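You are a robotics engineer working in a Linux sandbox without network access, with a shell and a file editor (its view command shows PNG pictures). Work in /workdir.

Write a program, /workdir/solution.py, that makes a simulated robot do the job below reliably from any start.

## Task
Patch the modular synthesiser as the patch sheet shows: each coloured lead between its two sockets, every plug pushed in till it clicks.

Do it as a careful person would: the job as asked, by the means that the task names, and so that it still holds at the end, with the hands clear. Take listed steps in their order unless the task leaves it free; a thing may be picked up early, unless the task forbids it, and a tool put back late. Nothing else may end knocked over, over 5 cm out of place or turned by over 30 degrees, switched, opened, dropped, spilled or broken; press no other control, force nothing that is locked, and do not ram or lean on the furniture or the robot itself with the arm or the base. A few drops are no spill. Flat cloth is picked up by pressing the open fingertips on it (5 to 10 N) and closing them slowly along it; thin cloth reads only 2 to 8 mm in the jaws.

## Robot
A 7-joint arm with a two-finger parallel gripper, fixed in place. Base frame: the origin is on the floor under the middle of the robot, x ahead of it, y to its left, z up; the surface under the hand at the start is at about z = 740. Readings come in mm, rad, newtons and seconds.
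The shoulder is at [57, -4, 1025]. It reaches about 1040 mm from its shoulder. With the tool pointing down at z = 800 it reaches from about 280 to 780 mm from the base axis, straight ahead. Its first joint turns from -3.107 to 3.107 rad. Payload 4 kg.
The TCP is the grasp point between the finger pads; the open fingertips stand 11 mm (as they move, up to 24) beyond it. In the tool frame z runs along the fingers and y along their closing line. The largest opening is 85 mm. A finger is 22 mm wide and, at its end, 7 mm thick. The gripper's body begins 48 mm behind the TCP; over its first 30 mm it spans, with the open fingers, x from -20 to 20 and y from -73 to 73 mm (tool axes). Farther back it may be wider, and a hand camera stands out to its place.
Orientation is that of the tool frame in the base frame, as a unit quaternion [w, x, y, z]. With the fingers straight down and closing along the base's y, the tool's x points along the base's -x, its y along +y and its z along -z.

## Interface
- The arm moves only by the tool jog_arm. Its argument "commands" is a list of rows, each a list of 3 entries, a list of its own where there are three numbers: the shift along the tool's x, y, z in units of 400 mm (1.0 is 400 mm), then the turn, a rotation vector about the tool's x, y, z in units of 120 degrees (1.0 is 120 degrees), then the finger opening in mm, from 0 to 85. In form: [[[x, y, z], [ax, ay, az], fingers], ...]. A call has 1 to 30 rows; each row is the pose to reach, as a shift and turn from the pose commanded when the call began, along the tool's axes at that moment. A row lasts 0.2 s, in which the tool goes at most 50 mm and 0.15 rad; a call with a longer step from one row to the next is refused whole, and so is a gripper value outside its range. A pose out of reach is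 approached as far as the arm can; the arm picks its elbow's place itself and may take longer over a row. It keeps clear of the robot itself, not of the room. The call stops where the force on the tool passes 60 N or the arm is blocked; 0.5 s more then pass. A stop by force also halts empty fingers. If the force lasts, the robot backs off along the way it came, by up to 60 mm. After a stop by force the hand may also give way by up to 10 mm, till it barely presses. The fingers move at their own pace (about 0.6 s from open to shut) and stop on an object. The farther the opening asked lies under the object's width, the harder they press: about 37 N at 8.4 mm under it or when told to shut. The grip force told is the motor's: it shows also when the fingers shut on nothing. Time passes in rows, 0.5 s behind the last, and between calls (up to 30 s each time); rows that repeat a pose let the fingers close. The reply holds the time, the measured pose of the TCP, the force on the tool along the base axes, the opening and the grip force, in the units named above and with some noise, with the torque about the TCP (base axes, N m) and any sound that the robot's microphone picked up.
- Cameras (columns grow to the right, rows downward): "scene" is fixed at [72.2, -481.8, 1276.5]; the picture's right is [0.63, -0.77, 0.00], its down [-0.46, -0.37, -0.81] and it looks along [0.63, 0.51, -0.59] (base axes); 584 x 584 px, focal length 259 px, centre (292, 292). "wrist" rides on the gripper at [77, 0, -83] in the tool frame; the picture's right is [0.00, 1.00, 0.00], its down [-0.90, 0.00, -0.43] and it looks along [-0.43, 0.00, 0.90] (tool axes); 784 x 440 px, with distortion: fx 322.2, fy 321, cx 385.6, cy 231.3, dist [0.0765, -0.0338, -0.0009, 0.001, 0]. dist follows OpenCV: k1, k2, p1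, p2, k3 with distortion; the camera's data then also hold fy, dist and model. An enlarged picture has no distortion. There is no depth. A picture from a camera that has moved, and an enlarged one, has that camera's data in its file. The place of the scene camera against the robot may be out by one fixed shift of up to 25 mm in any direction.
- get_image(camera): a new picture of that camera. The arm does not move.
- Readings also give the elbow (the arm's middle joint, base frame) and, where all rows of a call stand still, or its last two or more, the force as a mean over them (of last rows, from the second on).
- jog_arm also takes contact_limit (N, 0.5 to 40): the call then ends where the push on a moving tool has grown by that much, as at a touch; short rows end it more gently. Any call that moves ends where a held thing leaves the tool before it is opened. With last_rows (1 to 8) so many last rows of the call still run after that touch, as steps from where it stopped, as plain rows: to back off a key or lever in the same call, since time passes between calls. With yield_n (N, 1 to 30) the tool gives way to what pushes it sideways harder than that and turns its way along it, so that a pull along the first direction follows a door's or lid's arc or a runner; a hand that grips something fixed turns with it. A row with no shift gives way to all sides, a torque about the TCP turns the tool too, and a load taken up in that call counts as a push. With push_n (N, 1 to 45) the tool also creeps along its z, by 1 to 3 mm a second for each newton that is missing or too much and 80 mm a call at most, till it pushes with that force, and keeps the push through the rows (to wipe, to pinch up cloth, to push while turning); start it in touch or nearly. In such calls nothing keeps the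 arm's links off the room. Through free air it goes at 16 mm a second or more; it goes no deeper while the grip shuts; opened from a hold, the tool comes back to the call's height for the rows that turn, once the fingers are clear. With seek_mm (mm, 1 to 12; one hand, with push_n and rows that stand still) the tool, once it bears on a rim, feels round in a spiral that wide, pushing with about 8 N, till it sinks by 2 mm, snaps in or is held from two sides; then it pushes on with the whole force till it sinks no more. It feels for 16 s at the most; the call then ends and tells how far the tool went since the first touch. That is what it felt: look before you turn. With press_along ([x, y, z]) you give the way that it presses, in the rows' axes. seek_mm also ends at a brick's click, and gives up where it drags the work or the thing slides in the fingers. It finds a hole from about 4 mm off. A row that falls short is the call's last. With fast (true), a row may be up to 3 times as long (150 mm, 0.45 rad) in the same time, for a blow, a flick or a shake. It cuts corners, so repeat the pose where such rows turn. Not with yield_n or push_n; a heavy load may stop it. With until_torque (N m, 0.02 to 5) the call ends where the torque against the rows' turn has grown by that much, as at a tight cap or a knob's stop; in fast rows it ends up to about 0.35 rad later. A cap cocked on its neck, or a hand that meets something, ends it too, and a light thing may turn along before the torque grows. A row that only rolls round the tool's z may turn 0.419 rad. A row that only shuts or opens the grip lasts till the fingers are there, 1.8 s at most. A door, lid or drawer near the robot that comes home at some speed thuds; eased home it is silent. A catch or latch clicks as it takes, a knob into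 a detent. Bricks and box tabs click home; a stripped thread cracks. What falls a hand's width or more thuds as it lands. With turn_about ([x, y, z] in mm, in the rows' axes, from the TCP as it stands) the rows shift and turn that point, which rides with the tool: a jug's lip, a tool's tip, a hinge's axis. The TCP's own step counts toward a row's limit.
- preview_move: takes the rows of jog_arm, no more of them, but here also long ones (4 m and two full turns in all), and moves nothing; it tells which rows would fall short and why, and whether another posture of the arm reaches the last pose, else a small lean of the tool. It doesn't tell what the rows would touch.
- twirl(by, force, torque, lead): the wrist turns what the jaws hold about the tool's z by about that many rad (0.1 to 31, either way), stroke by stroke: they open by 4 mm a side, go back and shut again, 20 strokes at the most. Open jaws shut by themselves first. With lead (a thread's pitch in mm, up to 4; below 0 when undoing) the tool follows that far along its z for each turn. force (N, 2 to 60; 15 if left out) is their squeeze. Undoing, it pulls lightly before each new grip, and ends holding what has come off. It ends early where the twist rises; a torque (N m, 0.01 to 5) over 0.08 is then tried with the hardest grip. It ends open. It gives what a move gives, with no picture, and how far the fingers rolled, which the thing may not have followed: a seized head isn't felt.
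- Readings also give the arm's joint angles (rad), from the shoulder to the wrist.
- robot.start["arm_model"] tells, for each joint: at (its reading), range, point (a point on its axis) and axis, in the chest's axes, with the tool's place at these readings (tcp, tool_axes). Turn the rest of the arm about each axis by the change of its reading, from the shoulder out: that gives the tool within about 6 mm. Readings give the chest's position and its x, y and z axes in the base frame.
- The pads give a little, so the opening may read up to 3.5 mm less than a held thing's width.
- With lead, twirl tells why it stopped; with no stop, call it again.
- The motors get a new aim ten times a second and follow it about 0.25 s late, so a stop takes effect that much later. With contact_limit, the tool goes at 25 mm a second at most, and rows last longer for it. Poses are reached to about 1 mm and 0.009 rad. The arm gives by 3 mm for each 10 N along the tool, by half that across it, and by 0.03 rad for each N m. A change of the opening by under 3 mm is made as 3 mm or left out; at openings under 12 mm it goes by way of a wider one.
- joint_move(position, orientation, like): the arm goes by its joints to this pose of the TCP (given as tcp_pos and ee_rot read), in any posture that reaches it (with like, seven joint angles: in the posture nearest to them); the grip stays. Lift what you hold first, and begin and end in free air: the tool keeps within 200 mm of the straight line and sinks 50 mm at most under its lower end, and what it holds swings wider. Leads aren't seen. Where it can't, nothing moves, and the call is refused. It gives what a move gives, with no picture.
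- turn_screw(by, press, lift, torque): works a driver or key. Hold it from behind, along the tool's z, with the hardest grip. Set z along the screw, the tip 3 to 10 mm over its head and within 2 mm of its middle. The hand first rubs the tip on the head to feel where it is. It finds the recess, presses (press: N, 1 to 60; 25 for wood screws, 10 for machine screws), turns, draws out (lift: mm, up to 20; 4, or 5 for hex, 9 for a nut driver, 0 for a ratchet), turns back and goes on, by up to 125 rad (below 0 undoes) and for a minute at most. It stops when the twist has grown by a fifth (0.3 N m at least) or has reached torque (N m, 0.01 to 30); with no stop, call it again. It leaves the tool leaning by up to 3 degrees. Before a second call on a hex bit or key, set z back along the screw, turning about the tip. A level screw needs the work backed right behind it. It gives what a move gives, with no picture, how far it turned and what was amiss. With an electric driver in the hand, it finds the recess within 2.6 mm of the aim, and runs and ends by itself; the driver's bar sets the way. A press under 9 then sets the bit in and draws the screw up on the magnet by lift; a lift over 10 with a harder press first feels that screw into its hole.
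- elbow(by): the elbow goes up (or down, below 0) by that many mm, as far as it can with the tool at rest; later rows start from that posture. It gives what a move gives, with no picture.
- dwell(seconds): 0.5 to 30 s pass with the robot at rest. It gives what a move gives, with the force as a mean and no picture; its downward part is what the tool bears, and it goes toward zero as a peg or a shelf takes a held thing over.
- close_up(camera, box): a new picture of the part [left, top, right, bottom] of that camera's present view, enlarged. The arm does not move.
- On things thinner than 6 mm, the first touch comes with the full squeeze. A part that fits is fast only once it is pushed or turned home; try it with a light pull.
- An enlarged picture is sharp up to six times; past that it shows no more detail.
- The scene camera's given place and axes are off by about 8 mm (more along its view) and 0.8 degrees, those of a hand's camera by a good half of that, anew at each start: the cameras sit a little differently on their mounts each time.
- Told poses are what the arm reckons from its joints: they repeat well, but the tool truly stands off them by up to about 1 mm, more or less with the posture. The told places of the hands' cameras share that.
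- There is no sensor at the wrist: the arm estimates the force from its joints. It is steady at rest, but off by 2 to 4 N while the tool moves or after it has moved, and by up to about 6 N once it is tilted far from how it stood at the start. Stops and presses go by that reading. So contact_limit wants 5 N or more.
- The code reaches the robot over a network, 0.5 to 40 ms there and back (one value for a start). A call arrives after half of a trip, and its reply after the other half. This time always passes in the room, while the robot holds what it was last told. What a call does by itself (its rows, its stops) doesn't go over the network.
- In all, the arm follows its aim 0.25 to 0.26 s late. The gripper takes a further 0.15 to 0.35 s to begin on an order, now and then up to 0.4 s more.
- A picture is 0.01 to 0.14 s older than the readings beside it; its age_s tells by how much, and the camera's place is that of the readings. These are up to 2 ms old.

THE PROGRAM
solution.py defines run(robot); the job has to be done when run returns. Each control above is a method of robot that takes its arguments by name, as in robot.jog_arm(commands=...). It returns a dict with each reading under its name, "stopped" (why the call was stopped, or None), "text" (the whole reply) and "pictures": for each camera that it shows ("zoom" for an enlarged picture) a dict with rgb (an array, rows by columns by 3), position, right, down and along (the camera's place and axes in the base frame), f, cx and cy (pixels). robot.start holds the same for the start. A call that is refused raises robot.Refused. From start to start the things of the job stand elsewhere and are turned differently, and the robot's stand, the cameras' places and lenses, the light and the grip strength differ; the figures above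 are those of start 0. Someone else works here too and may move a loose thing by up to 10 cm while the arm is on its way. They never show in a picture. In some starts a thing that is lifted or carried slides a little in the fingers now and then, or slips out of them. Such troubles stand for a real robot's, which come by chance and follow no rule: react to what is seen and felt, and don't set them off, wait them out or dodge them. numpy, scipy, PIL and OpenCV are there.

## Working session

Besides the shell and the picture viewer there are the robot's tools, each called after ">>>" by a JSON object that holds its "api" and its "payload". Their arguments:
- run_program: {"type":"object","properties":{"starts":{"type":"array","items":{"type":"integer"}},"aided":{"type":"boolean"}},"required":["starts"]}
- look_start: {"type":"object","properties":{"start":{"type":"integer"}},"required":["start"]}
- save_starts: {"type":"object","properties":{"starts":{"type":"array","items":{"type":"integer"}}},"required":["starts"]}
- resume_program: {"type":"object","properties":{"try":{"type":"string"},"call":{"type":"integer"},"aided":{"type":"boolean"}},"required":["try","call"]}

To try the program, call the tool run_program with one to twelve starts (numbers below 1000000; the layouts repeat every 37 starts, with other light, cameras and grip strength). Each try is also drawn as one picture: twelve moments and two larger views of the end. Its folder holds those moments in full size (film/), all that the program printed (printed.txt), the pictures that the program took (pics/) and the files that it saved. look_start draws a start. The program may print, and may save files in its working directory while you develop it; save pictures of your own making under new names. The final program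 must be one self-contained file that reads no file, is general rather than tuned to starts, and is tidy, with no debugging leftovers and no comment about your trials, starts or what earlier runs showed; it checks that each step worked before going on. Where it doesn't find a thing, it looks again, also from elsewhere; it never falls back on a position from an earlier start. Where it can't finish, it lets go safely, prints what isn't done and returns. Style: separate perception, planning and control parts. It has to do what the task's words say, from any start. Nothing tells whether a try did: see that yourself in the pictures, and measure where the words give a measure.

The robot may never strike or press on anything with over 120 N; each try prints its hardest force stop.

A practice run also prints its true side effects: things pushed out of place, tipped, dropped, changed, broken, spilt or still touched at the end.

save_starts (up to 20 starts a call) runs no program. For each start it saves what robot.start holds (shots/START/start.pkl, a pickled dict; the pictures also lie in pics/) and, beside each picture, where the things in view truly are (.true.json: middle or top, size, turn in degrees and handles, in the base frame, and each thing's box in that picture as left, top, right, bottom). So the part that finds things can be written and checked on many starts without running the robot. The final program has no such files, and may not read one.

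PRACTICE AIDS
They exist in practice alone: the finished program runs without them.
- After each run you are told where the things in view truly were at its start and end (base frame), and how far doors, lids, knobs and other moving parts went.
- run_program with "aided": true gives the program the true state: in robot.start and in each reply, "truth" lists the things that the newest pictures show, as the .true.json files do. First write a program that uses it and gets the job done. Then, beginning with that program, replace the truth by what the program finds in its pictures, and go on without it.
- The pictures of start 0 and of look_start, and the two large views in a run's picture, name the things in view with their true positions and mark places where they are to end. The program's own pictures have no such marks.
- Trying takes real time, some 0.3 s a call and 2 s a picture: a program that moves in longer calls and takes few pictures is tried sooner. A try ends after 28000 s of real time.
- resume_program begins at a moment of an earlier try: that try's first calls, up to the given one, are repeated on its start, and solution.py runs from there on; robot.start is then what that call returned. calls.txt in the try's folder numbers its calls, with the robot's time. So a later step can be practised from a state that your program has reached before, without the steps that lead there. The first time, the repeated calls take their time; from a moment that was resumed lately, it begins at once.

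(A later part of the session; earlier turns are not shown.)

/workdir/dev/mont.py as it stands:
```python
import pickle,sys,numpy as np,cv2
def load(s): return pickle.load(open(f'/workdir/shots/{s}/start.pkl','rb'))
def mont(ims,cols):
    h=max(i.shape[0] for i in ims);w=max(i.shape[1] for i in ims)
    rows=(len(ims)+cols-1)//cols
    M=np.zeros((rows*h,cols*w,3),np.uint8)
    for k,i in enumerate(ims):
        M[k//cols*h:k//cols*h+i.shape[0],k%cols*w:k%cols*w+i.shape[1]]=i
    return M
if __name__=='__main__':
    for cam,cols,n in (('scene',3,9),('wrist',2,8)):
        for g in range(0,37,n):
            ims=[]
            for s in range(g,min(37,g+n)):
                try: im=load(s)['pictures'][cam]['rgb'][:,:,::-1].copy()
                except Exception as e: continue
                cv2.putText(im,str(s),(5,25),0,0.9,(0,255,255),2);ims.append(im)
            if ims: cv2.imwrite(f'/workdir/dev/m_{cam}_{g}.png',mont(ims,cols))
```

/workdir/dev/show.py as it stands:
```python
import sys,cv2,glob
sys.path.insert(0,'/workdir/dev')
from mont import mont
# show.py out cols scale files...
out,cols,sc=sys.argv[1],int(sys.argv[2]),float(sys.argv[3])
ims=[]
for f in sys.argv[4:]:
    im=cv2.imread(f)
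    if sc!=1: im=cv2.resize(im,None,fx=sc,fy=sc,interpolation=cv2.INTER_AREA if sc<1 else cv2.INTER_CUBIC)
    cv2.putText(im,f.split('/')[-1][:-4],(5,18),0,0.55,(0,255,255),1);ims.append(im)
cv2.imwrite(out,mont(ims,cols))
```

View /workdir/dev/o.png

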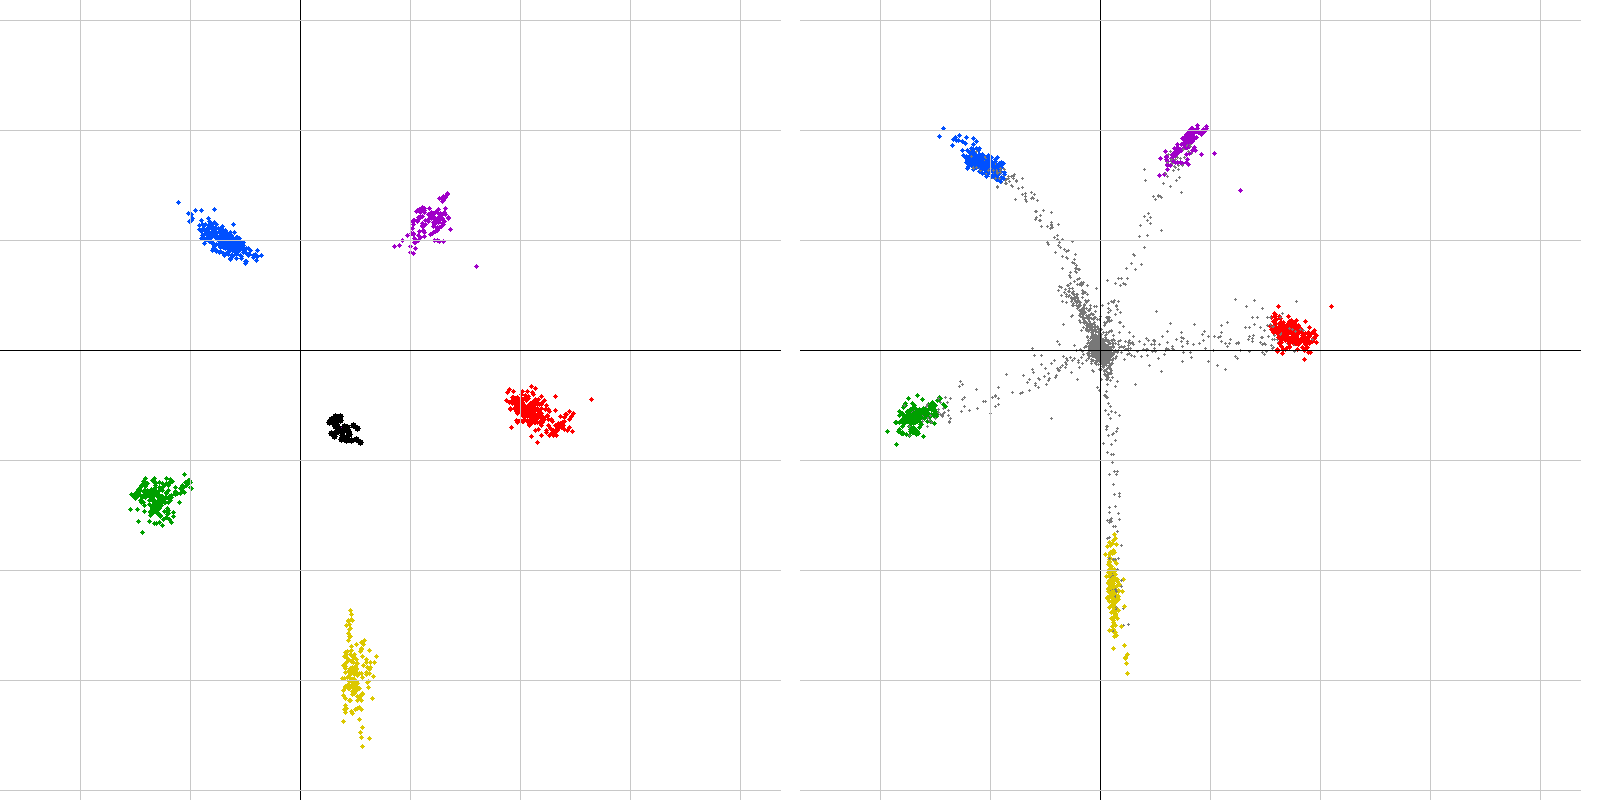

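```bash
mkdir -p /workdir/dev/src; cd /workdir/dev/src; cat > 00_head.py <<'E'
"""Patch a modular synthesiser as its patch sheet shows.

The hand camera is calibrated on the front panel, the sheet is read, and the
leads are fitted one by one.  A lead is lifted by one plug, its free plug is
laid down on a clear part of the desk, and both plugs are then pushed home.

The file has four parts: geometry, perception, planning and control.
Lengths are in mm, forces in N, and angles in degrees unless named otherwise.
"""
import itertools
import math
from dataclasses import dataclass, replace

import cv2
import numpy as np
from scipy.optimize import least_squares
from scipy.spatial.transform import Rotation

# =============================================================================
# Geometry: the shapes of the things, and frames
# =============================================================================

UP = np.array([0.0, 0.0, 1.0])
NOMINAL_DESK_Z = 740.0

# The front panel, in panel axes: along the socket row, up the slope, outward.
SOCKET_COUNT = 12
SOCKET_PITCH = 36.0
SOCKET_HEIGHT = 57.0
PANEL_SLOPE = 55.0
MODULE_EDGES = (-216.0, -144.0, -72.0, 36.0, 108.0, 216.0)
MODULES = tuple(zip(MODULE_EDGES, MODULE_EDGES[1:]))
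RINGS = np.array([[(i - 5.5) * SOCKET_PITCH, 0.0, 0.0] for i in range(SOCKET_COUNT)])
LAMPS = np.array([[(a + b) / 2, 49.8, 1.5] for a, b in MODULES])
SCREWS = np.array([[x, y, 0.6] for a, b in MODULES for x in (a + 5, b - 5) for y in (-28.1, 79.1)])

# The case, measured from the middle of the socket row.
CASE_HALF_WIDTH = 230.0
CASE_FRONT = 23.0
CASE_BACK = 146.0
CASE_HEIGHT = 128.0

# A plug, measured along its axis backward from the shoulder behind the pin.
PIN_LENGTH = 30.0
BODY_FRONT, BODY_BACK, BOOT_END = 6.0, 34.0, 44.0
BODY_RADIUS = 7.0
BOOT_RADIUS = 3.6
AXIS_HEIGHT = 7.3
GRIP_POINT = 21.0

# The hand, in tool axes.
CAMERA_PLACE = np.array([77.0, 0.0, -83.0])
CAMERA_LEAN = 25.6
FINGER_TIP = 23.5
FINGER_HALF_WIDTH = 11.0
FINGER_THICKNESS = 13.5


def unit(vector):
    return np.asarray(vector, float) / np.linalg.norm(vector)


def heading(azimuth):
    """The level unit vector with that azimuth."""
    angle = math.radians(azimuth)
    return np.array([math.cos(angle), math.sin(angle), 0.0])


def direction(azimuth, pitch):
    """The unit vector with that azimuth that rises by pitch."""
    angle = math.radians(pitch)
    return heading(azimuth) * math.cos(angle) + UP * math.sin(angle)


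def azimuth_of(vector):
    return math.degrees(math.atan2(vector[1], vector[0]))


def wrap(angle):
    return (angle + 180.0) % 360.0 - 180.0


def turn_matrix(rotation_vector):
    return cv2.Rodrigues(np.asarray(rotation_vector, float))[0]


def turn_vector(matrix):
    return Rotation.from_matrix(matrix).as_rotvec()


@dataclass(frozen=True)
class Pose:
    """A pose of the tool.

    The hand camera looks toward the azimuth, the fingers tilt from straight
    down toward it, and lean to its left.
    """
    place: np.ndarray
    azimuth: float
    tilt: float = 0.0
    lean: float = 0.0

    @property
    def axes(self):
        left = heading(self.azimuth + 90)
        fingers = direction(self.azimuth, self.tilt - 90)
        upright = np.column_stack([np.cross(left, fingers), left, fingers])
        return turn_matrix(heading(self.azimuth) * math.radians(self.lean)) @ upright

    @staticmethod
    def from_axes(place, axes):
        back = np.cross(axes[:, 1], UP)
        lean = math.degrees(math.asin(axes[2, 1]))
        tilt = math.degrees(math.asin(np.clip(axes[:, 2] @ unit(back), -1, 1)))
        return Pose(np.asarray(place, float), azimuth_of(back), tilt, lean)

    def shifted(self, shift):
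        return replace(self, place=self.place + shift)

    def at_height(self, z):
        return self.shifted(UP * (z - self.place[2]))

    def turned_near(self, azimuth):
        """The same pose, its azimuth written as near as can be to the given one."""
        return replace(self, azimuth=azimuth + wrap(self.azimuth - azimuth))

    def blend(self, other, share):
        mix = lambda a, b: a + (b - a) * share
        return Pose(mix(self.place, other.place), mix(self.azimuth, other.azimuth),
                    mix(self.tilt, other.tilt), mix(self.lean, other.lean))

    def to_base(self, points):
        return self.place + np.asarray(points) @ self.axes.T

    def to_tool(self, points):
        return (np.asarray(points) - self.place) @ self.axes


@dataclass(frozen=True)
class Synth:
    """Where the synthesiser stands: the middle of its socket row, and the
    azimuth in which one looks at its panel."""
    origin: np.ndarray
    azimuth: float

    @property
    def desk_z(self):
        return self.origin[2] - SOCKET_HEIGHT

    @property
    def panel_axes(self):
        along, slope = heading(self.azimuth - 90), direction(self.azimuth, PANEL_SLOPE)
        return np.column_stack([along, slope, np.cross(along, slope)])

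    @property
    def inward(self):
        return -self.panel_axes[:, 2]

    @property
    def desk_axes(self):
        return np.column_stack([heading(self.azimuth - 90), -heading(self.azimuth), UP])

    def on_panel(self, points):
        return self.origin + np.asarray(points) @ self.panel_axes.T

    def socket(self, number):
        return self.on_panel(RINGS[number - 1])

    def on_desk(self, points):
        """Base coordinates of (to the right, in front of the sockets, over the desk)."""
        return self.origin - UP * SOCKET_HEIGHT + np.asarray(points) @ self.desk_axes.T

    def desk_coordinates(self, points):
        return (np.asarray(points) - self.origin + UP * SOCKET_HEIGHT) @ self.desk_axes

    def case_distance(self, points):
        """How far the points are outside the case (a lower bound near its edges)."""
        right, front, height = np.moveaxis(self.desk_coordinates(points), -1, 0)
        cheek = np.where(np.abs(right) > MODULE_EDGES[-1] - 3, 4.0, 0.0)
        panel = (np.asarray(points) - self.origin) @ self.panel_axes[:, 2] - cheek
        return np.maximum.reduce([np.abs(right) - CASE_HALF_WIDTH, front - CASE_FRONT,
                                  -front - CASE_BACK, height - CASE_HEIGHT, panel])


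@dataclass(frozen=True)
class Plug:
    """A plug: the place of its grip point, and the way that its pin points."""
    colour: str
    place: np.ndarray
    axis: np.ndarray

    @property
    def azimuth(self):
        return azimuth_of(self.axis)

    @property
    def pitch(self):
        return math.degrees(math.asin(np.clip(self.axis[2], -1, 1)))

    def point(self, behind_shoulder):
        """Points on the axis, so far behind the shoulder."""
        return self.place + np.multiply.outer(GRIP_POINT - np.asarray(behind_shoulder), self.axis)

    def in_tool(self, pose):
        return Plug(self.colour, pose.to_tool(self.place), self.axis @ pose.axes)

    def in_base(self, pose):
        return Plug(self.colour, pose.to_base(self.place), pose.axes @ self.axis)


E
cat > 10_view.py <<'E'
# =============================================================================
# Perception: pictures and colours
# =============================================================================

# Colours as (log red/green, log blue/green), measured from the desk's wood.
LEAD_CHROMA = {"red": (0.88, 0.08), "yellow": (0.07, -1.0), "blue": (-0.55, 0.87),
               "green": (-0.85, -0.30), "purple": (0.40, 0.95)}
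GREY_CHROMA = (-0.13, 0.27)
USUAL_WOOD_CHROMA = (0.20, -0.36)


def chroma_of(rgb):
    logs = np.log(rgb.astype(np.float32) + 8)
    return np.stack([logs[..., 0] - logs[..., 1], logs[..., 2] - logs[..., 1]], axis=-1)


def blur(image, sigma):
    return cv2.GaussianBlur(image, (0, 0), sigma)


def disc(radius):
    return cv2.getStructuringElement(cv2.MORPH_ELLIPSE, (2 * radius + 1, 2 * radius + 1))


def peaks(response, radius, floor, most):
    """The (column, row) of the strongest local maxima."""
    rows, columns = np.nonzero((response >= cv2.dilate(response, disc(radius))) & (response > floor))
    order = np.argsort(-response[rows, columns])[:most]
    return np.column_stack([columns[order], rows[order]])


class Calibration:
    """What is learnt about the hand camera: its mounting error and colour cast."""

    def __init__(self):
        self.mount = np.zeros(6)
        self.wood = np.array(USUAL_WOOD_CHROMA, np.float32)

    def learn_wood(self, views, synth):
        right, front = np.meshgrid(np.arange(-300, 301, 6.0), np.arange(40, 141, 6.0))
        points = synth.on_desk(np.stack([right, front, 0 * right], axis=-1))
        samples = np.vstack([view.sample(view.rgb, points)[view.shows(points)] for view in views])
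        samples = samples[samples.mean(axis=1) > 60]
        if len(samples) > 200:
            self.wood = np.median(chroma_of(samples), axis=0)


class View:
    """A picture of the hand camera, with the geometry to measure in it."""

    def __init__(self, picture, calibration):
        self.rgb = np.ascontiguousarray(picture["rgb"])
        self.calibration = calibration
        self.told_place = np.array(picture["position"], float)
        u, _, vt = np.linalg.svd(np.column_stack([picture["right"], picture["down"], picture["along"]]))
        self.told_axes = u @ vt
        self.focal = np.array([picture["f"], picture.get("fy", picture["f"])], float)
        self.centre = np.array([picture["cx"], picture["cy"]], float)
        self.distortion = np.array(picture.get("dist", np.zeros(5)), float)
        self.size = np.array(self.rgb.shape[1::-1])
        self._colour_maps = {}

    def frame(self, mount=None):
        mount = self.calibration.mount if mount is None else mount
        return self.told_place + self.told_axes @ mount[:3], self.told_axes @ turn_matrix(mount[3:])

    @property
    def place(self):
        return self.frame()[0]

    def project(self, points, mount=None):
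        place, axes = self.frame(mount)
        local = (np.asarray(points) - place) @ axes
        depth = np.maximum(local[..., 2], 1e-3)
        x, y = local[..., 0] / depth, local[..., 1] / depth
        k1, k2, p1, p2, k3 = self.distortion
        r2 = np.minimum(x * x + y * y, 2.4)
        radial = 1 + r2 * (k1 + r2 * (k2 + r2 * k3))
        bent = np.stack([x * radial + 2 * p1 * x * y + p2 * (r2 + 2 * x * x),
                         y * radial + 2 * p2 * x * y + p1 * (r2 + 2 * y * y)], axis=-1)
        return np.clip(bent * self.focal + self.centre, -1e4, 1e4)

    def rays(self, pixels):
        matrix = np.array([[self.focal[0], 0, self.centre[0]], [0, self.focal[1], self.centre[1]], [0, 0, 1]])
        flat = cv2.undistortPoints(np.asarray(pixels, float).reshape(-1, 1, 2), matrix, self.distortion)
        rays = np.column_stack([flat.reshape(-1, 2), np.ones(len(flat))]) @ self.frame()[1].T
        return rays / np.linalg.norm(rays, axis=1, keepdims=True)

    def at_height(self, pixels, z):
        """Where the pixels' rays meet the level z."""
        rays = self.rays(pixels)
        return self.place + rays * ((z - self.place[2]) / np.minimum(rays[:, 2], -1e-3))[:, None]

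    def shows(self, points, border=2):
        pixels = self.project(points)
        return np.all((pixels >= border) & (pixels <= self.size - 1 - border), axis=-1)

    def mm_per_pixel(self, point):
        return np.linalg.norm(point - self.place) / self.focal[0]

    def sample(self, image, points):
        """The image's values at a grid of points in space; zero outside the picture."""
        pixels = self.project(points).astype(np.float32)
        return cv2.remap(image, pixels[..., 0], pixels[..., 1], cv2.INTER_LINEAR)

    def _map(self, name, make):
        key = (name, tuple(self.calibration.wood))
        if key not in self._colour_maps:
            self._colour_maps[key] = make().astype(np.float32)
        return self._colour_maps[key]

    @property
    def grey(self):
        return self._map("grey", lambda: self.rgb.mean(axis=2))

    @property
    def chroma(self):
        return self._map("chroma", lambda: chroma_of(blur(self.rgb.astype(np.float32), 0.6)) - self.calibration.wood)

    def colour(self, name):
        """For each pixel, from 0 to 1, how far it has the colour of that lead."""
        def make():
            plain = np.array(GREY_CHROMA if name in ("blue", "purple") else (0.0, 0.0))
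            span = np.array(LEAD_CHROMA[name]) - plain
            offset = (self.chroma - plain) / (span @ span)
            share, aside = offset @ span, np.abs(offset @ (-span[1], span[0]))
            return np.clip((share - 0.15) / 0.6, 0, 1) * np.clip((0.52 * share + 0.05 - aside) / 0.12, 0, 1)
        return self._map(name, make)


E
cat > 20_panel.py <<'E'
# =============================================================================
# Perception: the front panel
# =============================================================================

def spot_pattern(inner, outer, margin, softness):
    """A ring (or a dot, with no inner radius) on a dark ground, in pixels."""
    half = int(math.ceil(outer + margin))
    radius = np.hypot(*np.mgrid[-half:half + 1, -half:half + 1])
    shape = np.clip(outer - radius + 0.5, 0, 1) * (np.clip(radius - inner + 0.5, 0, 1) if inner else 1)
    return blur(shape.astype(np.float32), softness)


def likeness(image, pattern):
    """The normalised correlation with a pattern, centred on each pixel."""
    half = pattern.shape[0] // 2
    return cv2.copyMakeBorder(cv2.matchTemplate(image, pattern, cv2.TM_CCOEFF_NORMED),
                              half, half, half, half, cv2.BORDER_CONSTANT, value=0)


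def redness(view):
    red, green, blue = np.moveaxis(view.rgb.astype(np.float32), -1, 0)
    return red - np.maximum(green, blue)


def guess_synths(view, socket_z):
    """Likely places of the synthesiser, from the pattern of its lamps and rings."""
    rings = np.max([likeness(view.grey, spot_pattern(r / 2, r, r / 4, 0.9))
                    for r in 4.5 * 1.25 ** np.arange(7)], axis=0)
    red = view.chroma[..., 0]
    lamps = np.max([blur(red, s) - blur(red, 3 * s) for s in (1.0, 2.0, 3.5)], axis=0)
    lamps *= blur(cv2.erode(view.grey, disc(3)), 4) < 0.6 * np.percentile(view.grey, 75)
    lamp_rise = Synth(np.zeros(3), 0).on_panel(LAMPS[0])[2]
    spots = peaks(lamps, 6, 0.12, 40)
    if len(spots) < 2:
        return []
    spots = view.at_height(spots, socket_z + lamp_rise)
    rings, lamps = cv2.dilate(rings, disc(3)), cv2.dilate(np.minimum(lamps / 0.25, 1), disc(3))
    guesses = []
    for left, right in itertools.permutations(spots, 2):
        azimuth, gap = azimuth_of(right - left) + 90, np.linalg.norm(right - left)
        if heading(azimuth) @ (left - view.place) <= 0:
            continue
        for first, second in itertools.combinations(LAMPS, 2):
            if abs(gap / (second[0] - first[0]) - 1) < 0.07:
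                origin = (left + right) / 2 - Synth(np.zeros(3), azimuth).on_panel((first + second) / 2)
                synth = Synth(origin, azimuth)
                score = (np.maximum(view.sample(rings, synth.on_panel(RINGS[None])) - 0.45, 0).sum()
                         + view.sample(lamps, synth.on_panel(LAMPS[None])).sum())
                guesses.append((score, synth))
    return [synth for _, synth in sorted(guesses, key=lambda guess: -guess[0])[:5]]


def match_marks(view, synth, reach):
    """Rings, lamps and screws near their expected places: (panel points, pixels)."""
    scale = 4.0
    softness = scale * max(0.35, 0.9 * view.mm_per_pixel(synth.origin))
    kinds = [(RINGS, view.grey, spot_pattern(3.7 * scale, 7.4 * scale, 2 * scale, softness), reach),
             (LAMPS, redness(view), spot_pattern(0, 2.8 * scale, 3 * scale, softness), reach)]
    if reach < 4:
        kinds.append((SCREWS, view.grey, spot_pattern(0, 2.2 * scale, 1.2 * scale, softness), 2.5))
    marks, pixels = [], []
    for points, image, pattern, leeway in kinds:
        slack = int(leeway * scale)
        half = pattern.shape[0] // 2 + slack
        rows, columns = np.mgrid[-half:half + 1, -half:half + 1] / scale
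        window = np.stack([columns, rows, 0 * rows], axis=-1)
        for point in points[view.shows(synth.on_panel(points), border=6)]:
            patch = view.sample(image, synth.on_panel(point + window))
            match = cv2.matchTemplate(patch, pattern, cv2.TM_CCOEFF_NORMED)
            _, best, _, (x, y) = cv2.minMaxLoc(match)
            if best < 0.8 or np.ptp(patch) < 15 or min(x, y) < 1 or max(x, y) > 2 * slack - 1:
                continue
            finer = [(a - c) / (2 * (a - 2 * b + c) - 1e-9)
                     for a, b, c in (match[y, x - 1:x + 2], match[y - 1:y + 2, x])]
            found = point + np.array([x + finer[0] - slack, y + finer[1] - slack, 0]) / scale
            marks.append(point)
            pixels.append(view.project(synth.on_panel(found)))
    return np.reshape(marks, (-1, 3)), np.reshape(pixels, (-1, 2))


def fit_synth(views, synth, reach, height_doubt=1.0, calibrate=False):
    """Fit the panel to its marks in the views; returns the fit and the marks that agree.

    With calibrate, the camera's mounting error is fitted too.
    """
    calibration = views[0].calibration
    matches = [match_marks(view, synth, reach) for view in views]
    marks = np.vstack([found for found, _ in matches])
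    if len(marks) < 3:
        return synth, marks[:0]
    doubt = np.array([30, 30, height_doubt, 10] + [4.0] * 3 + [0.008] * 3)[:10 if calibrate else 4]

    def errors(values):
        trial = Synth(synth.origin + values[:3], synth.azimuth + values[3])
        mount = values[4:] if calibrate else None
        return np.vstack([(view.project(trial.on_panel(found), mount) - pixels) * view.mm_per_pixel(synth.origin)
                          for view, (found, pixels) in zip(views, matches)])

    start = np.concatenate([np.zeros(4), calibration.mount])[:len(doubt)]
    values = least_squares(lambda v: np.concatenate([errors(v).ravel() / 0.6, v / doubt]),
                           start, loss="soft_l1", x_scale=doubt).x
    agreeing = marks[np.linalg.norm(errors(values), axis=1) < (4.0 if reach > 4 else 2.0)]
    if calibrate:
        calibration.mount = values[4:]
    return Synth(synth.origin + values[:3], synth.azimuth + values[3]), agreeing


def count_of(kind, marks):
    return int(np.isin(marks[:, 1], kind[:, 1]).sum())


def find_synth(view, known=None):
    """The synthesiser as one picture shows it, or None.

    A known place is tried first; its height is then taken as measured.
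    """
    socket_z = known.origin[2] if known else NOMINAL_DESK_Z + SOCKET_HEIGHT
    height_doubt = 0.3 if known else 10.0

    def guesses():
        if known:
            yield known
        yield from guess_synths(view, socket_z)

    for guess in guesses():
        synth, _ = fit_synth([view], guess, 9, height_doubt)
        synth, marks = fit_synth([view], synth, 3.5, height_doubt)
        if count_of(LAMPS, marks) >= 3 and len(marks) >= 9:
            return synth
    return None


E
cd ..; cat > lib.py <<'E'
import glob,pickle,json,time,sys
_src=''.join(open(f).read() for f in sorted(glob.glob('/workdir/dev/src/*.py')))
open('/workdir/dev/built.py','w').write(_src)
sys.path.insert(0,'/workdir/dev')
from built import *
from mont import mont,load
np.set_printoptions(suppress=True,precision=2,linewidth=170)
def things(s):
    T={}
    for c in ('scene','wrist'):
        for t in json.load(open(f'/workdir/shots/{s}/pics/000_{c}.true.json'))['things']: T[(t['name'],tuple(t['centre']))]=t
    return list(T.values())
def true_plug(t):
    a=direction(t['yaw']-90,t['tilt']-90);return Plug(t['name'].split()[0],np.array(t['centre'])-14*a,a)
def true_synth(T):
    for t in T:
        if t['name'].startswith('mod'): return Synth(np.array(t['centre'])-61.6*heading(t['yaw']+90)-7*UP,t['yaw']+90)
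E
cat > t.py <<'E'
from lib import *
out={}
for s in range(37):
    d=load(s);v=View(d['pictures']['wrist'],Calibration());t0=time.time();sy=find_synth(v);tr=true_synth(things(s))
    if sy: out[s]=(sy.origin,sy.azimuth)
    print(s,'%.1f'%(time.time()-t0),(sy.origin.round(),round(sy.azimuth)) if sy else None,((sy.origin-tr.origin).round(),round(sy.azimuth-tr.azimuth,1)) if sy and tr else '')
pickle.dump(out,open('synths.pkl','wb'))
E
python3 t.py | sed 's/array//g; s/np.float64//g'
```

```text
0 0.2 (([663.,  20., 797.]), 9) (([ 4., -9., -0.]), (0.4))
1 0.2 (([363., 464., 796.]), 42) 
2 0.2 (([441., 458., 803.]), 38) (([ 3., -4.,  6.]), (-0.3))
3 0.2 (([498., 441., 798.]), 55) 
4 0.2 (([464., 442., 802.]), 45) 
5 0.3 (([559., 131., 801.]), 1) (([-1., -0.,  4.]), (-0.8))
6 0.2 (([301., 412., 807.]), 48) (([-3., -6., 10.]), (0.3))
7 0.2 (([454., 450., 797.]), 47) 
8 0.2 (([437., 441., 794.]), 29) (([ 4., -3., -3.]), (-0.5))
9 0.3 (([427., 399., 796.]), 43) (([ 3., -2., -1.]), (0.3))
10 0.2 (([ 414., -353.,  797.]), -42) (([-4.,  1., -0.]), (-0.4))
11 0.2 (([324., 475., 794.]), 39) (([-4.,  1., -3.]), (0.2))
12 0.2 (([460., 505., 802.]), 54) 
13 0.3 (([465., -40., 803.]), -9) (([-3.,  5.,  6.]), (0.4))
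14 0.4 None 
15 0.2 (([382., 389., 799.]), 43) 
16 0.2 (([315., 496., 805.]), 35) (([-5.,  3.,  8.]), (-0.3))
17 0.2 (([633.,  64., 798.]), 18) (([5., 3., 1.]), (-0.1))
18 0.2 (([465., -48., 786.]), -8) (([  6.,  -1., -11.]), (0.1))
19 0.2 (([615.,  46., 795.]), 1) 
20 0.3 (([497., 166., 804.]), -11) (([-4.,  6.,  7.]), (0.7))
21 0.2 (([514., -29., 801.]), -3) 
22 0.2 (([439., 355., 796.]), 49) (([ 1.,  2., -1.]), (0.2))
23 0.2 (([463., 450., 797.]), 51) 
24 0.2 (([445., 115., 795.]), 10) (([ 1., -3., -2.]), (0.4))
25 0.2 (([466.,  75., 805.]), 9) 
26 0.2 (([541., 405., 790.]), 47) (([-0., -2., -7.]), (0.7))
27 0.2 (([438., 390., 801.]), 62) (([ 3., -0.,  4.]), (-0.3))
28 0.2 (([387., 343., 798.]), 43) (([5., 1., 1.]), (-0.5))
29 0.3 (([527.,  26., 798.]), 13) 
30 0.3 (([514.,   2., 810.]), -10) (([-5., -4., 13.]), (-0.0))
31 0.3 (([525.,  39., 795.]), -4) (([ 3., -3., -2.]), (0.8))
32 0.2 (([304., 439., 788.]), 39) 
33 0.2 (([479., 106., 789.]), -1) (([ 3.,  1., -8.]), (0.8))
34 0.5 None 
35 0.2 (([442.,  -4., 792.]), -6) (([ 4., -1., -5.]), (0.7))
36 0.3 None 
```

```bash
cd /workdir/dev/src; cat > 50_kin.py <<'E'
# =============================================================================
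# Planning: the arm
# =============================================================================

UPPER_ARM, FOREARM, HAND_LENGTH = 421.0, 314.4, 309.5
WRIST_NEAREST, WRIST_FARTHEST = 275.0, 722.0
MAST_PLACE, MAST_CLEARANCE = np.array([-58.0, 170.0]), 92.0
ROW_TURN = 8.0


def block_corners(xs, ys, zs):
    return list(itertools.product(xs, ys, zs))


def hand_outline(opening):
    """Points on the outside of the hand and wrist, in tool axes."""
    outer = opening / 2 + FINGER_THICKNESS
    knuckle = 62 + opening * 0.14
    rim = [(42 * math.cos(a), 42 * math.sin(a), z)
           for a in np.arange(0, 6.28, 0.785) for z in (-100, -160, -230, -300, -350)]
    return np.array(
        block_corners((-11, 11), (-opening / 2 - 7, opening / 2 + 7), (FINGER_TIP,))
        + block_corners((-11, 11), (-outer, outer), (15, 0))
        + block_corners((-18, 18), (-outer - 14, outer + 14), (-15,))
        + block_corners((-20, 20), (-knuckle, -30, 0, 30, knuckle), (-50, -75))
        + block_corners((-53, -30), (-16, 16), (-80, -120))
        + [(x, y, z) for x, z in ((63, -94), (87, -80), (98, -103)) for y in (-14, 14)]
        + block_corners((40, 76), (-46, 0, 46), (-140, -165)) + rim, float)


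class Kinematics:
    """A model of the arm and of the way its controller follows a path."""

    def __init__(self, start):
        model = start["arm_model"]
        chest, chest_axes = np.array(start["chest position"]), np.array(start["chest axes"]).T
        self.rest = np.array(model["at"])
        self.points = np.array(model["point"]) @ chest_axes.T + chest
        self.joint_axes = np.array([unit(chest_axes @ axis) for axis in model["axis"]])
        self.tool_place = chest_axes @ model["tcp"] + chest
        u, _, vt = np.linalg.svd(chest_axes @ np.array(model["tool_axes"]).T)
        self.tool_axes = u @ vt
        self.shoulder = np.array([*self.points[0, :2], self.points[1, 2]])
        self.limits = np.array(model["range"]) + (0.05, -0.05)
        self.limits[3, 0] = 0.25

    def forward(self, joints):
        """The tool's place and axes, the Jacobian (per metre), and a point of each joint."""
        turn, shift = np.eye(3), np.zeros(3)
        points, axes = np.empty((7, 3)), np.empty((7, 3))
        for i, (point, axis) in enumerate(zip(self.points, self.joint_axes)):
            points[i], axes[i] = turn @ point + shift, turn @ axis
            turn = turn @ turn_matrix(axis * (joints[i] - self.rest[i]))
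            shift = points[i] - turn @ point
        place = turn @ self.tool_place + shift
        return place, turn @ self.tool_axes, np.vstack([np.cross(axes, place - points).T / 1000, axes.T]), points

    def step(self, joints, pose):
        """The joints after a short move to the pose, or None where it falls short."""
        target_axes = pose.axes
        for _ in range(8):
            place, axes, jacobian, points = self.forward(joints)
            error = np.concatenate([(pose.place - place) / 1000, cv2.Rodrigues(target_axes @ axes.T)[0].ravel()])
            if np.linalg.norm(error[:3]) < 0.001 and np.linalg.norm(error[3:]) < 0.005:
                return joints if self.clear_of_itself(points, place) else None
            change = self._damped(jacobian, error)
            allowed = np.clip(joints + change, *self.limits.T) - joints
            stuck = np.abs(allowed - change) > 1e-9
            if stuck.any():
                change = allowed
                change[~stuck] = self._damped(jacobian[:, ~stuck], error - jacobian[:, stuck] @ allowed[stuck])
            joints = np.clip(joints + np.clip(change, -0.25, 0.25), *self.limits.T)
        return None

    @staticmethod
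    def _damped(jacobian, error):
        return jacobian.T @ np.linalg.solve(jacobian @ jacobian.T + 1e-4 * np.eye(6), error)

    def clear_of_itself(self, points, tool_place):
        shares = np.linspace(0, 1, 7)[:, None]
        links = np.vstack([a + (b - a) * shares for a, b in ((points[1], points[3]), (points[3], points[5]))])
        hand = points[5] + (tool_place - points[5]) * shares
        return (np.linalg.norm(np.vstack([links, hand])[:, :2] - MAST_PLACE, axis=1).min() > MAST_CLEARANCE
                and np.linalg.norm((hand - self.shoulder)[:, :2], axis=1).min() > 150
                and points[3, 2] > NOMINAL_DESK_Z + 280)

    def follow(self, joints, poses):
        """The joints at the end of a row of nearby poses, or None."""
        for pose in poses:
            joints = self.step(joints, pose)
            if joints is None:
                return None
        return joints

    def swivelled(self, joints, amount):
        """The same pose with the elbow swung to the right (left, below zero), or None."""
        pose = Pose.from_axes(*self.forward(joints)[:2])
        for _ in range(round(abs(amount) / 0.1)):
            idle = np.linalg.svd(self.forward(joints)[2])[2][-1]
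            joints = self.step(joints - 0.1 * np.sign(amount * idle[2]) * idle, pose)
            if joints is None or np.any(np.clip(joints, *self.limits.T) != joints):
                return None
        return joints

    def bearing(self, point):
        return azimuth_of(point - self.shoulder)

    def overreach(self, pose):
        """Positive where the pose is too far out for the arm, negative where too near, else zero."""
        fingers = pose.axes[:, 2]
        wrist = pose.place - fingers * HAND_LENGTH - self.shoulder
        span = np.linalg.norm(wrist)
        if span > WRIST_FARTHEST:
            return 1
        if span < WRIST_NEAREST or np.linalg.norm(wrist[:2]) < 170:
            return -1
        droop = math.acos((span ** 2 + FOREARM ** 2 - UPPER_ARM ** 2) / (2 * span * FOREARM))
        forearm = direction(azimuth_of(wrist), math.degrees(math.asin(wrist[2] / span) - droop))
        return int(forearm @ fingers < math.cos(self.limits[5, 1] - 0.04))

    def within_reach(self, pose):
        """The pose, moved level toward or away from the shoulder until it is in reach."""
        outward = heading(self.bearing(pose.place))
        side = self.overreach(pose)
        if not side:
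            return pose
        short, enough = 0.0, 8.0
        while enough < 400 and self.overreach(pose.shifted(-side * enough * outward)) == side:
            short, enough = enough, enough * 1.5
        for _ in range(5):
            middle = (short + enough) / 2
            if self.overreach(pose.shifted(-side * middle * outward)) == side:
                short = middle
            else:
                enough = middle
        return pose.shifted(-side * enough * outward)


def row_count(first, second, stride):
    turn = np.linalg.norm([second.azimuth - first.azimuth, second.tilt - first.tilt, second.lean - first.lean])
    return max(np.linalg.norm(second.place - first.place) / stride, turn / ROW_TURN)


def resampled(corners, stride):
    """Evenly spaced poses through the corners, without the first one."""
    marks = np.cumsum([0] + [row_count(a, b, stride) + 1e-6 for a, b in zip(corners, corners[1:])])
    poses = []
    for mark in np.linspace(0, marks[-1], math.ceil(marks[-1]) + 1)[1:]:
        i = min(np.searchsorted(marks, mark), len(corners) - 1)
        poses.append(corners[i - 1].blend(corners[i], (mark - marks[i - 1]) / (marks[i] - marks[i - 1])))
    return poses


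def smoothed(start, poses, length):
    """A running mean over the poses; one as long as a hanging plug's swing keeps it still."""
    table = np.array([[*p.place, p.azimuth, p.tilt, p.lean]
                      for p in [start] * (length - 1) + poses + poses[-1:] * (length - 1)])
    means = np.lib.stride_tricks.sliding_window_view(table, length, axis=0).mean(axis=-1)
    return [Pose(row[:3], *row[3:]) for row in means]


E
cat > 70_arm.py <<'E'
# =============================================================================
# Control: the arm
# =============================================================================

MOST_ROWS = 30
WIDE_OPEN = 85.0


class Setback(Exception):
    """A step did not work, and the job is taken up again from a new look."""


class Arm:
    """The robot's controls, in terms of poses."""

    def __init__(self, robot):
        self.robot = robot
        self.reading = robot.start
        self.opening = min(robot.start["width"], WIDE_OPEN)
        self.calibration = Calibration()

    @property
    def pose(self):
        w, x, y, z = self.reading["ee_rot"]
        return Pose.from_axes(self.reading["tcp_pos"], Rotation.from_quat([x, y, z, w]).as_matrix())

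    @property
    def joints(self):
        return np.array(self.reading["joint angles"])

    @property
    def width(self):
        return self.reading["width"]

    @property
    def force(self):
        return np.array(self.reading.get("mean force", self.reading["ft_force"]))

    def jog(self, poses, **options):
        """One call through the poses; returns why it stopped, or None."""
        here = self.pose
        rows = [[(here.to_tool(pose.place) / 400).tolist(),
                 (turn_vector(here.axes.T @ pose.axes) / math.radians(120)).tolist(), self.opening]
                for pose in poses]
        self.reading = self.robot.jog_arm(commands=rows, **options)
        return self.reading["stopped"]

    def follow(self, corners, stride=40.0, smoothing=2, **options):
        """Go through the corners, and raise a Setback where the last is not reached."""
        poses = resampled([self.pose.turned_near(corners[0].azimuth), *corners], stride)
        calls = math.ceil(len(poses) / (MOST_ROWS - smoothing))
        for part in np.array_split(np.arange(len(poses)), calls):
            part = [poses[i] for i in part]
            rows = smoothed(self.pose.turned_near(part[0].azimuth), part, smoothing)
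            stopped = self.jog(rows + rows[-1:], **options)
            here = self.pose.turned_near(part[-1].azimuth)
            if stopped or row_count(here, part[-1], 16) > 0.3:
                raise Setback(stopped or "the arm fell short of a pose")

    def set_opening(self, opening):
        self.opening = opening
        return self.jog([self.pose] * 2)

    def view(self):
        return View(self.robot.get_image(camera="wrist")["pictures"]["wrist"], self.calibration)

    def close_view(self, pixel, zoom):
        """An enlarged picture about that pixel."""
        size = np.array(self.robot.start["pictures"]["wrist"]["rgb"].shape[1::-1])
        half = size / (2 * zoom)
        middle = np.clip(pixel, half, size - half)
        box = [int(round(value)) for value in (*(middle - half), *(middle + half))]
        return View(self.robot.close_up(camera="wrist", box=box)["pictures"]["zoom"], self.calibration)


E
cd ..; cat > logwrap.py <<'E'

class _Rec:
    def __init__(s,robot): s._r=robot;s.start=robot.start;s.Refused=robot.Refused;s.log=[('start',{},s._strip(robot.start))];s.n=0
    def _strip(s,r):
        r=dict(r);r['pictures']={c:{k:v for k,v in p.items() if k!='rgb'} for c,p in r.get('pictures',{}).items()};return r
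    def __getattr__(s,name):
        f=getattr(s._r,name)
        def g(**kw):
            r=f(**kw);s.log.append((name,kw,s._strip(r)));return r
        return g
    def save(s):
        import pickle;pickle.dump(s.log,open('log.pkl','wb'))
E
cat > ex4.py <<'E'
def viewpoint(target,azimuth,tilt,distance):
    pose=Pose(np.zeros(3),azimuth,tilt)
    return pose.shifted(target-direction(azimuth,tilt+CAMERA_LEAN-95)*distance-pose.to_base(CAMERA_PLACE))
def run(robot):
    import time;t0=time.time()
    robot=_Rec(robot);arm=Arm(robot);K=Kinematics(robot.start)
    try:
        sy=find_synth(View(robot.start['pictures']['wrist'],arm.calibration))
        def look(target,az,tilt,D):
            for daz,dt in sorted(itertools.product((0,-10,10,-20,20,-35,-50),(0,-10,10,-20)),key=lambda x:abs(x[0])+abs(x[1])):
                g=K.within_reach(viewpoint(target,az+daz,tilt+dt,D));h=arm.pose.turned_near(g.azimuth)
                if g.place[2]<925: continue
                P=[K.within_reach(p) for p in resampled([h,g],40)];q=K.follow(arm.joints,P)
                if q is None: continue
                try: arm.follow(P)
                except Setback as e: print('setback',e,arm.reading['text'])
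                print(daz,dt,g.place.round(),arm.joints,(arm.joints-q).round(2));return arm.view()
            print('no pose')
        if sy is None:
            b=K.bearing(arm.pose.place)
            for d in (0,-30,30):
                v=look(K.shoulder*[1,1,0]+heading(b+d)*560+UP*790,b+d-10,5,430);sy=find_synth(v)
                if sy: break
        V=[]
        for u,w,h,a,t,D in ((-330,40,0,25,5,400),(-60,0,57,-45,25,340),(0,30,40,0,10,400),(0,-260,200,-5,40,480),(60,0,57,30,25,340),(350,40,0,-30,5,400)):
            v=look(sy.on_desk([u,w,h]),sy.azimuth+a,t,D)
            if v: V.append(v)
            if h==200: arm.close_view(v.project(sy.on_desk([u,w,h])),1.5)
        for reach in (9,3.5,3.5): sy,m=fit_synth(V,sy,reach,10,True);print(sy,len(m),arm.calibration.mount.round(4))
        print(time.time()-t0)
    finally: robot.save()
E
cat src/*.py logwrap.py ex4.py > ../solution.py; cat > t.py <<'E'
from lib import *
for s in (1,4,32,36,3):
    v=View(load(s)['pictures']['wrist'],Calibration())
    x,y=np.meshgrid(np.arange(-200,200.),np.arange(-100,300.));im=v.sample(v.rgb,np.stack([x,y,x*0+745],-1));cv2.circle(im,(200-58,270),35,(255,0,0));cv2.imwrite(f'p{s}.png',im[:,:,::-1])
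for s in range(0,37,4): print([(t['name'][:3],round(np.linalg.norm(np.diff(np.array(t['corners']+t['corners'][:1]),axis=0),axis=1).sum())) for t in things(s) if 'lead' in t['name']])
st=load(0);K=Kinematics(st);print(K.shoulder,np.linalg.norm(K.points[3]-K.points[1]),np.linalg.norm(K.points[5]-K.points[3]),np.linalg.norm(K.points[5]-K.tool_place))
E
python3 t.py; python3 show.py o.png 5 0.8 p1.png p4.png p32.png p36.png p3.png; grep -o "stopped in row.*" ../runs/005_start0/printed.txt
```

```text
[('red', 363), ('yel', 441), ('blu', 387), ('gre', 380), ('pur', 381)]
[('red', 376), ('yel', 442), ('blu', 387), ('gre', 380), ('pur', 354)]
[('red', 377), ('yel', 441), ('blu', 385), ('gre', 381), ('pur', 383)]
[('red', 376), ('yel', 442), ('blu', 387), ('gre', 380), ('pur', 381)]
[('red', 378), ('yel', 440), ('blu', 386), ('gre', 381), ('pur', 382)]
[('red', 377), ('yel', 439), ('blu', 387), ('gre', 381), ('pur', 383)]
[('red', 376), ('yel', 440), ('blu', 388), ('gre', 380), ('pur', 383)]
[('red', 356), ('yel', 442), ('blu', 388), ('gre', 380), ('pur', 382)]
[('red', 378), ('yel', 440), ('blu', 387), ('gre', 380), ('pur', 383)]
[('red', 378), ('yel', 442), ('blu', 387), ('gre', 380), ('pur', 383)]
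[  59.9    -0.08 1024.8 ] 420.8578551334577 314.4422932936421 309.5011954744576
stopped in row 10: it sank and bears again, or is held from two sides; the commanded pose is now the measured one
```

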